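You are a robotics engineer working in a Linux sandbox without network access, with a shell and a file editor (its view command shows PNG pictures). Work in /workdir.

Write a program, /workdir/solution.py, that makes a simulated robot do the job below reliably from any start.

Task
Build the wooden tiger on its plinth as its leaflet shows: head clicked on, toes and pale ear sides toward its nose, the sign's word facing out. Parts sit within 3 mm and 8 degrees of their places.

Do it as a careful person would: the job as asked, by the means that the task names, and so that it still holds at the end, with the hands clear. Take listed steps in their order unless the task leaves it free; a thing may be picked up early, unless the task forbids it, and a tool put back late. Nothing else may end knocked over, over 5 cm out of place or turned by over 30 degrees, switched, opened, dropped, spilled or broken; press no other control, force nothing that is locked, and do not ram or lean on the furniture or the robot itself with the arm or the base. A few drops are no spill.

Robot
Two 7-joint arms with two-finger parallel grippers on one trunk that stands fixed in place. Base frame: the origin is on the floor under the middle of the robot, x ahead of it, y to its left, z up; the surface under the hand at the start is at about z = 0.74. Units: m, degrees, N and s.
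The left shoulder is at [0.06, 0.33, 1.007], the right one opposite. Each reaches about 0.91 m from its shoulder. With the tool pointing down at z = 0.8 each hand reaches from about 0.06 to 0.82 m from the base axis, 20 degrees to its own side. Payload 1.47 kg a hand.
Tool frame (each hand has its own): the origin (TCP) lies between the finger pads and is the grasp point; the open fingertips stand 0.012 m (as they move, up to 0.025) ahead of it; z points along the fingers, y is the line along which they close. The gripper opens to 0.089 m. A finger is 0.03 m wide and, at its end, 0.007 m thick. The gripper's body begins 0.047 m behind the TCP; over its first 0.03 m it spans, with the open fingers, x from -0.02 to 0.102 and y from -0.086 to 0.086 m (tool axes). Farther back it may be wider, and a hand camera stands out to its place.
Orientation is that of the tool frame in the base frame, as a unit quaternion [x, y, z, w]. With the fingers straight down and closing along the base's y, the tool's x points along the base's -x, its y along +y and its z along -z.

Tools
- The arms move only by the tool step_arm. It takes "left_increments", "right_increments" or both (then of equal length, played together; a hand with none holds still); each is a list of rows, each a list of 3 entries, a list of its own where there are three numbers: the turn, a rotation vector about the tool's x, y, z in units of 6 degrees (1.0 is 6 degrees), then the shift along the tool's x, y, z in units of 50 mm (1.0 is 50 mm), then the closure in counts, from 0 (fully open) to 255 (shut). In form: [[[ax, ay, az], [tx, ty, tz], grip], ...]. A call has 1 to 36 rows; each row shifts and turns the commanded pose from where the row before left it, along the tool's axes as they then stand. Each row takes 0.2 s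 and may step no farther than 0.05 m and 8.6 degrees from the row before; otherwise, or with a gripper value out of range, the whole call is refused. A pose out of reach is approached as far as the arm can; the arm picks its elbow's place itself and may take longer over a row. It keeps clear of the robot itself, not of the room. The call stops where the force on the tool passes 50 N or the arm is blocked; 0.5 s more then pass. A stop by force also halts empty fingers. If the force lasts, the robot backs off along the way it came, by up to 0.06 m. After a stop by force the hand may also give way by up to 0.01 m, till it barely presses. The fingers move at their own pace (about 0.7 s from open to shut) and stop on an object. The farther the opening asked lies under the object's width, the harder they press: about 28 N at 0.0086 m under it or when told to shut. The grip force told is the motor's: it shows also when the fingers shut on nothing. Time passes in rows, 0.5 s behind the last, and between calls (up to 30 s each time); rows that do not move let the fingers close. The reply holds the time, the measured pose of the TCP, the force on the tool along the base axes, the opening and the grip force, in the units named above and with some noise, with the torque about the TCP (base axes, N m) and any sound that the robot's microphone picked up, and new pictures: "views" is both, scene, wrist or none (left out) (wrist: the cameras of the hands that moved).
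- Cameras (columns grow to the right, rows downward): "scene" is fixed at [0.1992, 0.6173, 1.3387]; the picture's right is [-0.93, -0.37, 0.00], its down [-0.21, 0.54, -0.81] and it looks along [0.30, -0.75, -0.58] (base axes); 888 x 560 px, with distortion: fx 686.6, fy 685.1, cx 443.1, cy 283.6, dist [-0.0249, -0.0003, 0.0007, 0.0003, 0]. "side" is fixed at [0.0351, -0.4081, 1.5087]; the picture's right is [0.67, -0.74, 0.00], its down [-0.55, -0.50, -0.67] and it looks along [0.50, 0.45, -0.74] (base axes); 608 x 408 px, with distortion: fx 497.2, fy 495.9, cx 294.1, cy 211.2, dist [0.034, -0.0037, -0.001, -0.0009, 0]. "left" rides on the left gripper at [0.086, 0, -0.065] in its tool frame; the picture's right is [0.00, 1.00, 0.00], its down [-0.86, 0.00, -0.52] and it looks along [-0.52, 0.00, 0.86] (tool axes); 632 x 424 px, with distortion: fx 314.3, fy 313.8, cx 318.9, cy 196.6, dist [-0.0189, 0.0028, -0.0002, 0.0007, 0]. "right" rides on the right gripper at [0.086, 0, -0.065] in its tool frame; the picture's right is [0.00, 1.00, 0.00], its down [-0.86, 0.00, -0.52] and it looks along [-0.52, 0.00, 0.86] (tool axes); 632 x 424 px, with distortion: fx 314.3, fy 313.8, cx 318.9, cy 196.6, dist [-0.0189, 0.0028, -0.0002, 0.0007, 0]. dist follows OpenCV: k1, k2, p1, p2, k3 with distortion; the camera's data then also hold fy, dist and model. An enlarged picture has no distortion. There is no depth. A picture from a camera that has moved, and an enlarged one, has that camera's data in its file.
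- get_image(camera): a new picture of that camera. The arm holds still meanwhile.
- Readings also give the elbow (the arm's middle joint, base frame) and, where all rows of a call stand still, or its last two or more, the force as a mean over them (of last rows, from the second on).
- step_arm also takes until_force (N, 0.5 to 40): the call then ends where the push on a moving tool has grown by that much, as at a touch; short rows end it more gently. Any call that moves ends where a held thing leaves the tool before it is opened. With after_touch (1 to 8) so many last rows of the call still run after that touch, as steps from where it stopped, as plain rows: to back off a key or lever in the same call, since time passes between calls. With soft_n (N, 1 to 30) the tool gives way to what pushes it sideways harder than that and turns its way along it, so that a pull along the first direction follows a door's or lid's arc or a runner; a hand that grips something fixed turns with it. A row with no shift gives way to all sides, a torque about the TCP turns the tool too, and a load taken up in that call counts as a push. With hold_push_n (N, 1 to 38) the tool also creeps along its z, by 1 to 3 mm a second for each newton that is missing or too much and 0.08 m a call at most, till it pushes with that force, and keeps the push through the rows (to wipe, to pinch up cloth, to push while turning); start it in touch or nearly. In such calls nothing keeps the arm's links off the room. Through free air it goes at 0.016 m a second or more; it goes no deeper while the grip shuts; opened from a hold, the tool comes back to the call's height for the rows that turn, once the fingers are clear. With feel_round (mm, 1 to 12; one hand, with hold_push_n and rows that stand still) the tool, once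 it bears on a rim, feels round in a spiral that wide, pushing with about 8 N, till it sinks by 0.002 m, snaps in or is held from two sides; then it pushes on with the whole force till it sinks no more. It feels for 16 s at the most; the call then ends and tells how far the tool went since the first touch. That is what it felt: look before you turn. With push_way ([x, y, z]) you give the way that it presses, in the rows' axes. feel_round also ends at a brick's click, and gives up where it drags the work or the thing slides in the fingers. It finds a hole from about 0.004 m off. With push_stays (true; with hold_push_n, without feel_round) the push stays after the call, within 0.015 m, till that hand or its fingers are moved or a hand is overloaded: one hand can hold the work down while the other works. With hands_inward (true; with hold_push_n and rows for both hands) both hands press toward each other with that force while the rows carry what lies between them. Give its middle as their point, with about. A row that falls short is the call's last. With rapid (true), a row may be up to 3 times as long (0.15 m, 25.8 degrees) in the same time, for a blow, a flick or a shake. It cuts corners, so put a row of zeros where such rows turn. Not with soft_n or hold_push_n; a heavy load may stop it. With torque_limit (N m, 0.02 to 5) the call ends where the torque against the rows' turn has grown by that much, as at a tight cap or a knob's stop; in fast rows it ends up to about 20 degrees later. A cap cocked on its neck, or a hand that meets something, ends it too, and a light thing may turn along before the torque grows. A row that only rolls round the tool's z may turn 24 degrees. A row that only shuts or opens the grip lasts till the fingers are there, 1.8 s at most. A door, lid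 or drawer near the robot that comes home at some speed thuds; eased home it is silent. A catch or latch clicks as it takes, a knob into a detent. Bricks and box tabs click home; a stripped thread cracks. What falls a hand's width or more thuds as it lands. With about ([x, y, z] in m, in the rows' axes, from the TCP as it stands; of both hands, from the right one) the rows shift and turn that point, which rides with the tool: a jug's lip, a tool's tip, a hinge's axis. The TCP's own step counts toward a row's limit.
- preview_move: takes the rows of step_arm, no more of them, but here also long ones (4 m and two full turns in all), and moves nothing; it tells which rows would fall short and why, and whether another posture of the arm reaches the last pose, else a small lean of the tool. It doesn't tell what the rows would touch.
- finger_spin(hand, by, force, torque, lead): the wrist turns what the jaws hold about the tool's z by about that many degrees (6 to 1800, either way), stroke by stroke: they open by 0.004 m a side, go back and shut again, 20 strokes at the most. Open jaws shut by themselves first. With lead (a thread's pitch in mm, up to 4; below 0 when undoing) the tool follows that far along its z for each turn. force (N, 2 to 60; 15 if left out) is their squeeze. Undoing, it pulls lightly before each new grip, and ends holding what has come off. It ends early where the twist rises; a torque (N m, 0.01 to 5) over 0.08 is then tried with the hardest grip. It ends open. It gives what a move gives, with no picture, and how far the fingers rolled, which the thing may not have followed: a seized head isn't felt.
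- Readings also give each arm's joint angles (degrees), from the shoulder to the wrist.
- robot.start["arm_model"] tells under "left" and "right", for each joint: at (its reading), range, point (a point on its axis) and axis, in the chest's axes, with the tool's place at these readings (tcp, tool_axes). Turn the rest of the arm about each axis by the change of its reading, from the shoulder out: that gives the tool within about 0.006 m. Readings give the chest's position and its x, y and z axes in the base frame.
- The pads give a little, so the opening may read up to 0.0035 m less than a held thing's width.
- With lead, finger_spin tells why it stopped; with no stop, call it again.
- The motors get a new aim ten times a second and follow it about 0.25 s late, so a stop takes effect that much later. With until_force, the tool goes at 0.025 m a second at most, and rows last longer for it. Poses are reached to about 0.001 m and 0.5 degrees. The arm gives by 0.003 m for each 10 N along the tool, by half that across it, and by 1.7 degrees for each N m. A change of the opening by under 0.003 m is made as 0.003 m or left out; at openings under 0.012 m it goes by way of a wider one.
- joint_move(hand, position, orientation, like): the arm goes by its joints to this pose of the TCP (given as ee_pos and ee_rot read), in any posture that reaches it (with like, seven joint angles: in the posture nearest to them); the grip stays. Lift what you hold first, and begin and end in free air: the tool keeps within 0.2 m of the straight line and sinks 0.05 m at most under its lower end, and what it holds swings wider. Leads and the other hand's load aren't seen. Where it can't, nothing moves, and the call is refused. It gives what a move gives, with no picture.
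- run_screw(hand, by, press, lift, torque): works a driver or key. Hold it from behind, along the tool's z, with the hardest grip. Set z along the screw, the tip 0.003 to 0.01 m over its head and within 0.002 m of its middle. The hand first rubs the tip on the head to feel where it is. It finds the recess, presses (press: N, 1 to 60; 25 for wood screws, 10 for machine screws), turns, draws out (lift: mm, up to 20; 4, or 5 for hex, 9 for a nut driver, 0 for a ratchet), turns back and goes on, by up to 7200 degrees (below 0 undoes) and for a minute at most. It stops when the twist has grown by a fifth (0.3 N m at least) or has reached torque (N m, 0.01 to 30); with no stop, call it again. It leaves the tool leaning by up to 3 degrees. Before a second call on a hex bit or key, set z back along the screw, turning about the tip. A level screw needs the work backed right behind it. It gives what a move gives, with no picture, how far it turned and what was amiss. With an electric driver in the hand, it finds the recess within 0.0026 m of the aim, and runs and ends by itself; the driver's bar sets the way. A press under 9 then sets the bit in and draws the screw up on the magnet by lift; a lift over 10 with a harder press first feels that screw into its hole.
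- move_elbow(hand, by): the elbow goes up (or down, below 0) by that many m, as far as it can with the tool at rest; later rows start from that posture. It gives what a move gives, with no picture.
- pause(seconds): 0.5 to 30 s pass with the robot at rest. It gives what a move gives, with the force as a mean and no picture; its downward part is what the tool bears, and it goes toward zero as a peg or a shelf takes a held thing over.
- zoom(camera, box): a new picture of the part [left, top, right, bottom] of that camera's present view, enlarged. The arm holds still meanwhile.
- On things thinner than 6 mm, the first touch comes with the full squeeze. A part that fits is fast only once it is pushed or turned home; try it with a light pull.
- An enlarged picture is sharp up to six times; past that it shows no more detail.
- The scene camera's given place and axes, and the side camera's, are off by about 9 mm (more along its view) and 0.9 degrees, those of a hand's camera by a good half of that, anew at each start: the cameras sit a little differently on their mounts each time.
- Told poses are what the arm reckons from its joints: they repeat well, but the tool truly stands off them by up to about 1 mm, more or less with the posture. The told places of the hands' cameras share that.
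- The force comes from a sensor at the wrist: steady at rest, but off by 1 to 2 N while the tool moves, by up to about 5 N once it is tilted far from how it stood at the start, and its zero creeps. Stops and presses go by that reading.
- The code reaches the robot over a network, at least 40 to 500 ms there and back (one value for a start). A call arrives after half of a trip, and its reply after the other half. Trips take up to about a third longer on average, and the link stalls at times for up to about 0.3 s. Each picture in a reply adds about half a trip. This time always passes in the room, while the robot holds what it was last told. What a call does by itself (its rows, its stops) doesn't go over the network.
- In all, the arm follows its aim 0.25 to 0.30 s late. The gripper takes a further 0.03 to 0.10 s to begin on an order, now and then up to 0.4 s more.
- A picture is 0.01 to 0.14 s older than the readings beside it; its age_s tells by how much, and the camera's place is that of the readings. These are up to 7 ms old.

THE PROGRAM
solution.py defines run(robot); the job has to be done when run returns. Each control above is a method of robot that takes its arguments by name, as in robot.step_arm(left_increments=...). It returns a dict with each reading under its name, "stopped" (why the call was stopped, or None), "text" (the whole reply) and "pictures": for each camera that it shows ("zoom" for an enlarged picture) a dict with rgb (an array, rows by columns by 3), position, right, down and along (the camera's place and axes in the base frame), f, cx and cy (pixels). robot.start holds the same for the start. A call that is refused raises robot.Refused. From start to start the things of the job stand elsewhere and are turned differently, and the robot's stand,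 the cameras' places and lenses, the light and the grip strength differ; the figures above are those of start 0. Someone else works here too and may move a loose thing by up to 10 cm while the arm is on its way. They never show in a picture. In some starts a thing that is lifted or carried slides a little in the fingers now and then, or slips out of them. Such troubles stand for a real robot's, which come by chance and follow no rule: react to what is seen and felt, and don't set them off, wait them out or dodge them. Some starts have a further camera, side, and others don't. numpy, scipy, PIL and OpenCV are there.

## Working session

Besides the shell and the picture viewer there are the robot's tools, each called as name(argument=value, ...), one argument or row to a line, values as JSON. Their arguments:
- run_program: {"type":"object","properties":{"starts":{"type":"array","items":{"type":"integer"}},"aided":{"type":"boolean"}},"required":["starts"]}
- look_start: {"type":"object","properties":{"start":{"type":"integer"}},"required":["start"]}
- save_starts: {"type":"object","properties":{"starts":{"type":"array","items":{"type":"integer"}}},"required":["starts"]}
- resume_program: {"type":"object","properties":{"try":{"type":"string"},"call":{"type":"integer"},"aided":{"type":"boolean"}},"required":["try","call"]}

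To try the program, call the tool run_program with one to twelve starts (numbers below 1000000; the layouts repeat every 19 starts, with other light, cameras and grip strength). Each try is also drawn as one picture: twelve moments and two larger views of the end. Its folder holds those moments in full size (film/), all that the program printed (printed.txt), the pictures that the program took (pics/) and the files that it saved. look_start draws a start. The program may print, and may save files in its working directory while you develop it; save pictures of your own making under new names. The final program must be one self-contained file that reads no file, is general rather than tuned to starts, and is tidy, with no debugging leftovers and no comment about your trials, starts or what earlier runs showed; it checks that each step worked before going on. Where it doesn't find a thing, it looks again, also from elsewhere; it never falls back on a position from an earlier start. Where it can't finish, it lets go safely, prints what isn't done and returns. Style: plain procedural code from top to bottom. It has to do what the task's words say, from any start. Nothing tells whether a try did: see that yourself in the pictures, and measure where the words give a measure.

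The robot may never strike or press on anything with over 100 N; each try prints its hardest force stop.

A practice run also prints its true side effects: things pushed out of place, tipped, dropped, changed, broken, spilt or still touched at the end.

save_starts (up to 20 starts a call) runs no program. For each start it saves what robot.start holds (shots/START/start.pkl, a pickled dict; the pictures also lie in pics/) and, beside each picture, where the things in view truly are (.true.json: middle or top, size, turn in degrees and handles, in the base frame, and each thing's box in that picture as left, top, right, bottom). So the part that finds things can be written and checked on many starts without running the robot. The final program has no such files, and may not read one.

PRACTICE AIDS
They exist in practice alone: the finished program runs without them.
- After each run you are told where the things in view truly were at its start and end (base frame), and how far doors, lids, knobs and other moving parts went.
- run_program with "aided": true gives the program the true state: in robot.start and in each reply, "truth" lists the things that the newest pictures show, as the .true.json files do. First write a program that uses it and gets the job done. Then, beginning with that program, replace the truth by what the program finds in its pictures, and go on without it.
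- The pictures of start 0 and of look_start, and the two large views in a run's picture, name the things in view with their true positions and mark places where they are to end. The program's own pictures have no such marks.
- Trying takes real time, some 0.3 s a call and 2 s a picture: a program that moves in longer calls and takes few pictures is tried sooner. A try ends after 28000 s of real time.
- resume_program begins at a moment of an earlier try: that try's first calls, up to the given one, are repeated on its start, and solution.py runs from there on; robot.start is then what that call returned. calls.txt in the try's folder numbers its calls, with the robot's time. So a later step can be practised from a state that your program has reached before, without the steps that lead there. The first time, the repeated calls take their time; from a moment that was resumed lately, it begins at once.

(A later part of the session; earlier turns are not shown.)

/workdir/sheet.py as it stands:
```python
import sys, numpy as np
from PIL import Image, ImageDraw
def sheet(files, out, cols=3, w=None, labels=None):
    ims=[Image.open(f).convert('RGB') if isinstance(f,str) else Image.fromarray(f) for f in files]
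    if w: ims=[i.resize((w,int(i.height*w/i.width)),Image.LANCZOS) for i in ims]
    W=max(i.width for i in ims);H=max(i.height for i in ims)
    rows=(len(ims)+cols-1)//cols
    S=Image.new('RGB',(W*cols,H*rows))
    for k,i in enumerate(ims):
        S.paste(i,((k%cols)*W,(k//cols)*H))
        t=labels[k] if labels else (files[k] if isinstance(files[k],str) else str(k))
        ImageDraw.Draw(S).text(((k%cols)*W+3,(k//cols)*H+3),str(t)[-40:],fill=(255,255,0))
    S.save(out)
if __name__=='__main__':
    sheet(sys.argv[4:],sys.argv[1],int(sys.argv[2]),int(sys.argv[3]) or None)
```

View /tmp/a.png

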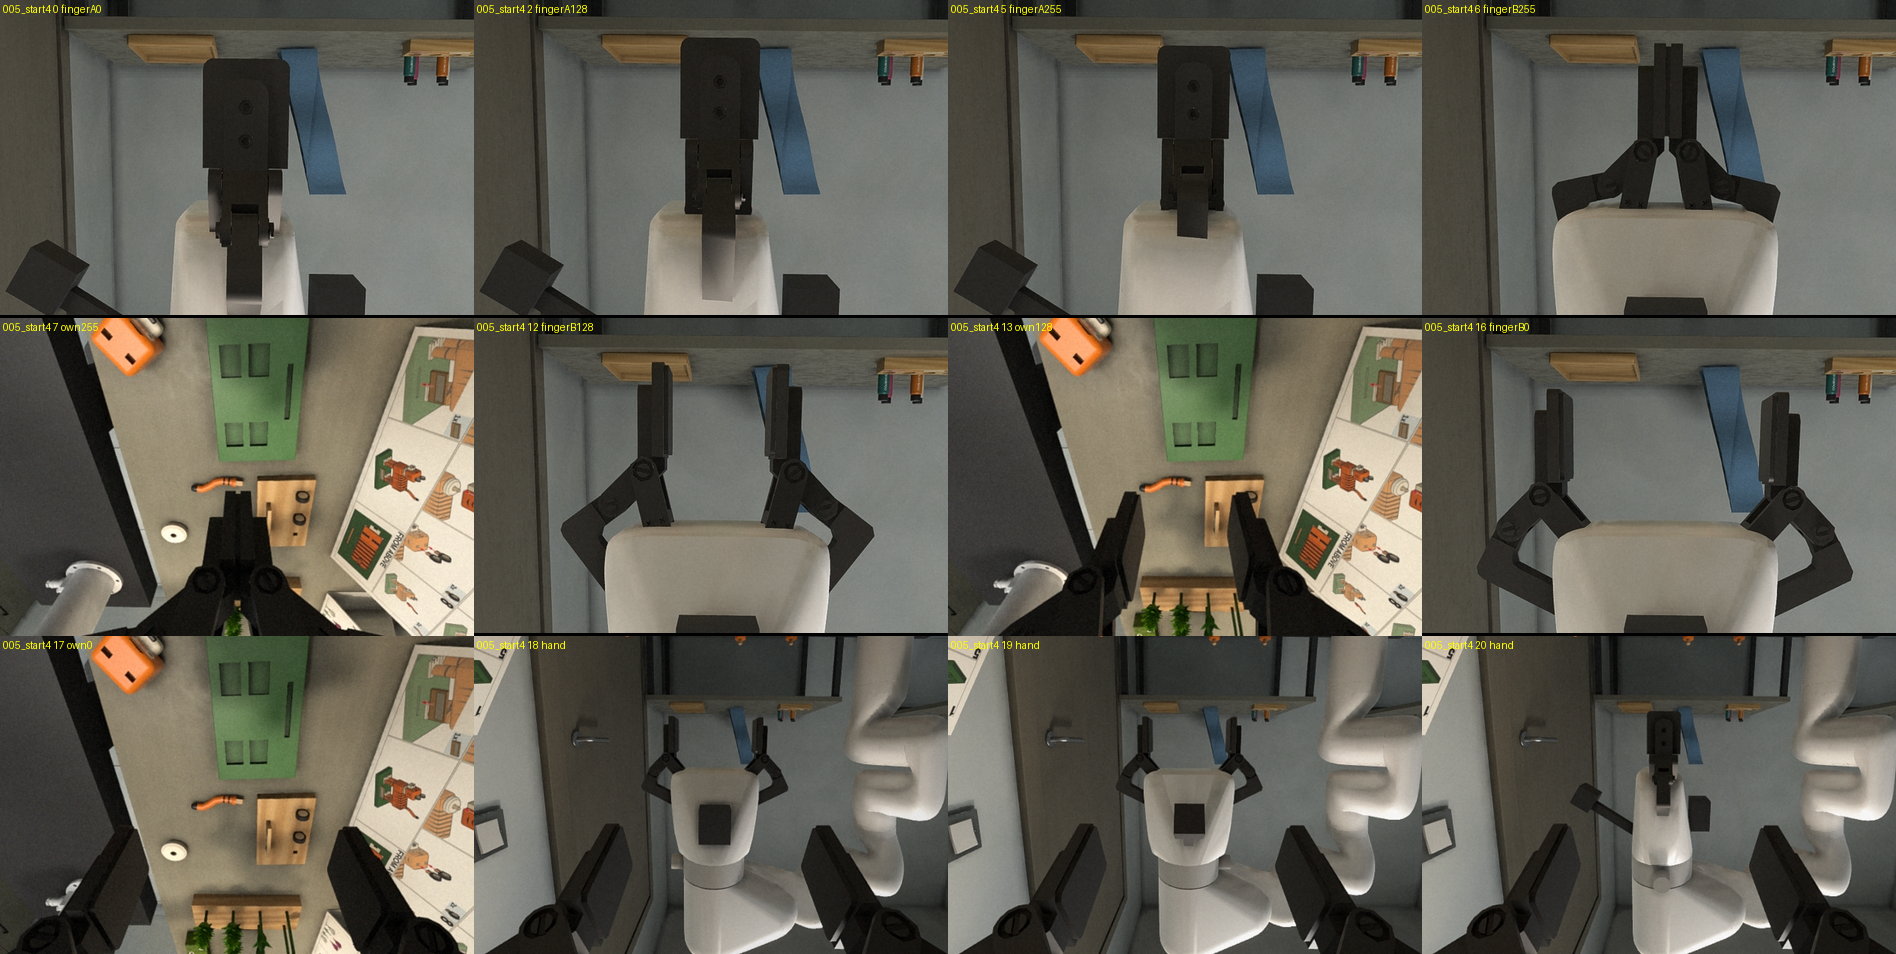

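View /tmp/b.png

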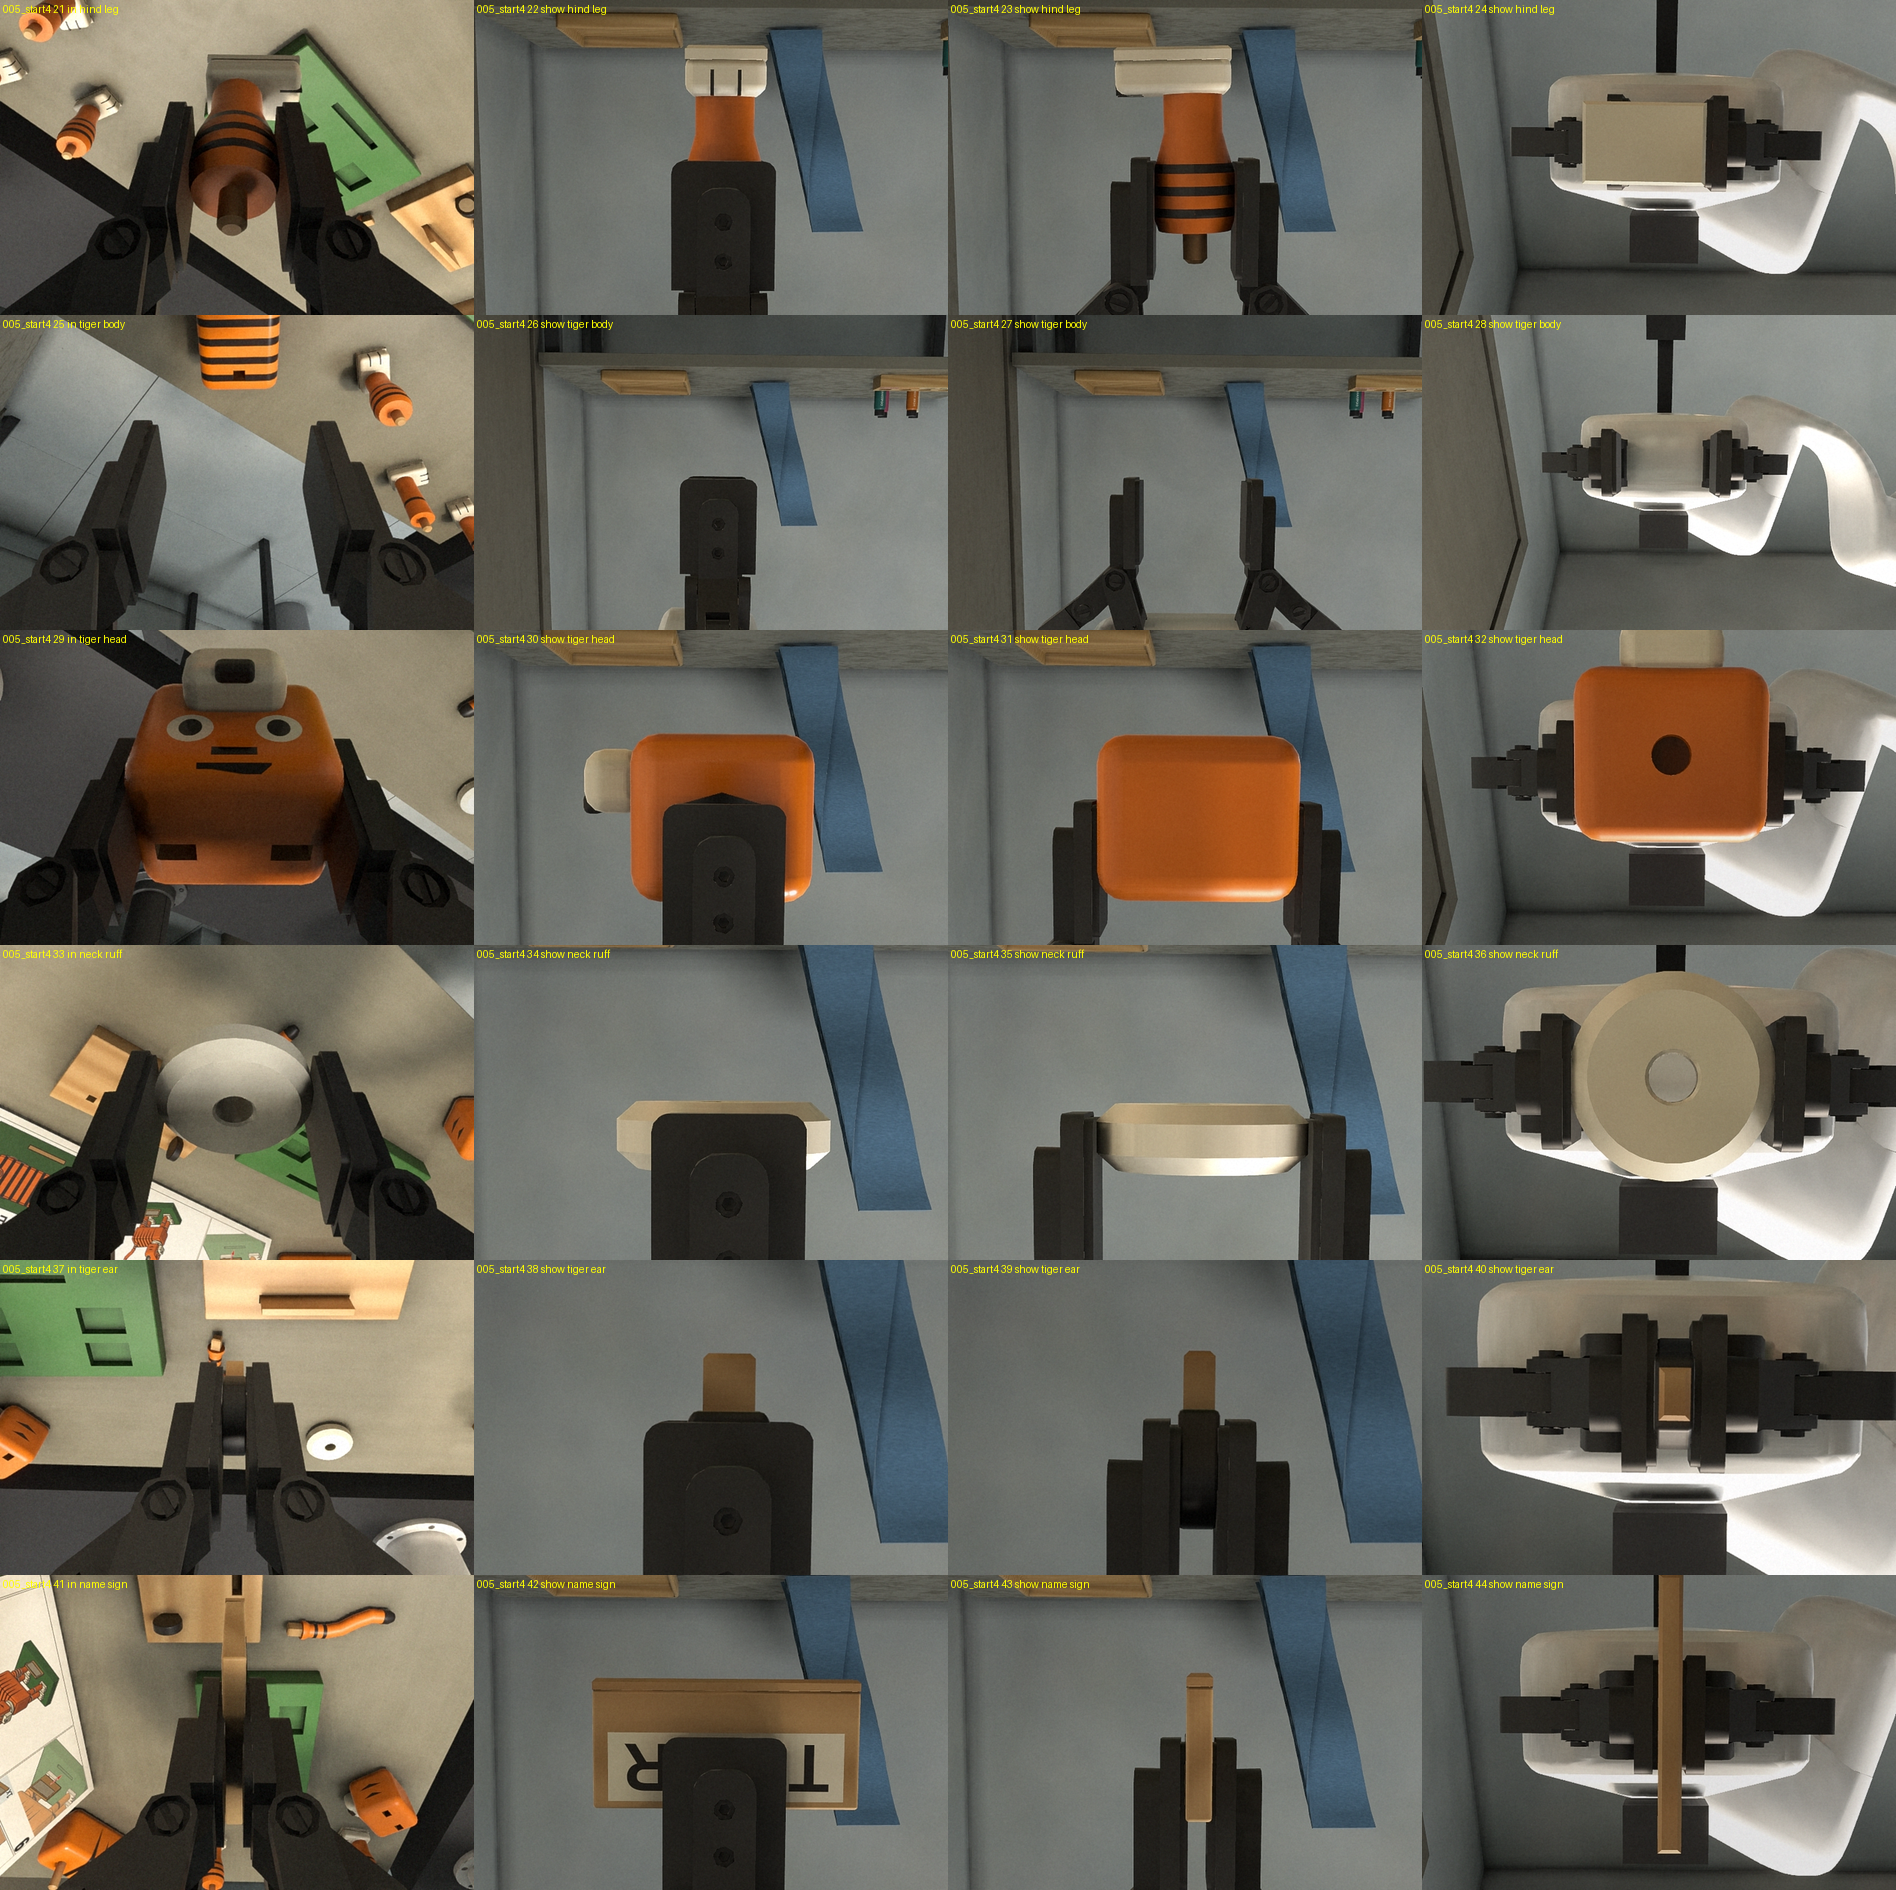

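```bash
cd /workdir; cat > ortho.py <<'E'
import numpy as np,cv2,pickle
from scipy.spatial.transform import Rotation as Rot
def load(r): return pickle.load(open(f'/workdir/runs/{r}/shots.pkl','rb'))
def cam(c):
    C=np.eye(4);C[:3,:3]=np.array([c['right'],c['down'],c['along']]).T;C[:3,3]=c['position'];return C
def ortho(c,O,U,V,ur,vr,ppm,C=None,grid=10):
    C=cam(c) if C is None else C
    u,v=np.meshgrid(np.arange(ur[0],ur[1],1/ppm),np.arange(vr[1],vr[0],-1/ppm))
    P=np.array(O)+(u[...,None]*np.array(U)+v[...,None]*np.array(V))/1e3
    q=(P-C[:3,3])@C[:3,:3]
    im=cv2.remap(c['rgb'],(c['f']*q[...,0]/q[...,2]+c['cx']).astype('f4'),(c['f']*q[...,1]/q[...,2]+c['cy']).astype('f4'),cv2.INTER_CUBIC)
    im=(255*(im/255.)**.6).astype('u1');o=im.copy()
    for a in range(int(np.ceil(ur[0]/grid))*grid,ur[1],grid):
        x=int((a-ur[0])*ppm);cv2.line(o,(x,0),(x,2000),(0,255,255));cv2.putText(im,str(a),(x,10),0,.35,(255,255,0))
    for a in range(int(np.ceil(vr[0]/grid))*grid,vr[1],grid):
        y=int((vr[1]-a)*ppm);cv2.line(o,(0,y),(2000,y),(0,255,255));cv2.putText(im,str(a),(0,y),0,.35,(255,255,0))
    return cv2.addWeighted(im,.75,o,.25,0)
E
python3 - <<'E'
from ortho import *
from sheet import sheet
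a=load('003_start4');b=load('004_start4');c=load('005_start4')
def ax(y):
    y=np.radians(y);return [np.cos(y),np.sin(y),0],[-np.sin(y),np.cos(y),0]
ims=[ortho(a[3]['pic'],[.422,.103,.762],*ax(92),(-105,105),(-65,65),4.4)]
ims.append(ortho(load('004_start5')[10]['pic'],[.494,.35,.79],*ax(107),(-75,75),(-40,40),6))
ims.append(ortho(b[18]['pic'],[.36,-.053,.747],*ax(-5),(-55,55),(-30,30),8,grid=5))
ims.append(ortho(b[13]['pic'],[.277,.167,.786],*ax(-141),(-45,40),(-35,35),8,grid=5))
sheet(ims,'/tmp/a.png',2)
ims=[]
for i,U in((23,1),(22,0),(30,0),(34,0),(38,0),(39,1),(42,0),(0,0),(6,1),(16,1)):
    T=c[i]['other']
    if i in(0,6,16): ims.append(ortho(c[i]['pic'],T[:3,3],T[:3,U],-T[:3,2],(-100,100),(-40,100),2.35))
    else: ims.append(ortho(c[i]['pic'],T[:3,3],T[:3,U],-T[:3,2],(-40,40),(-65,15),5.9,grid=5))
sheet(ims,'/tmp/b.png',4)
E
```

```text
(no output)
```

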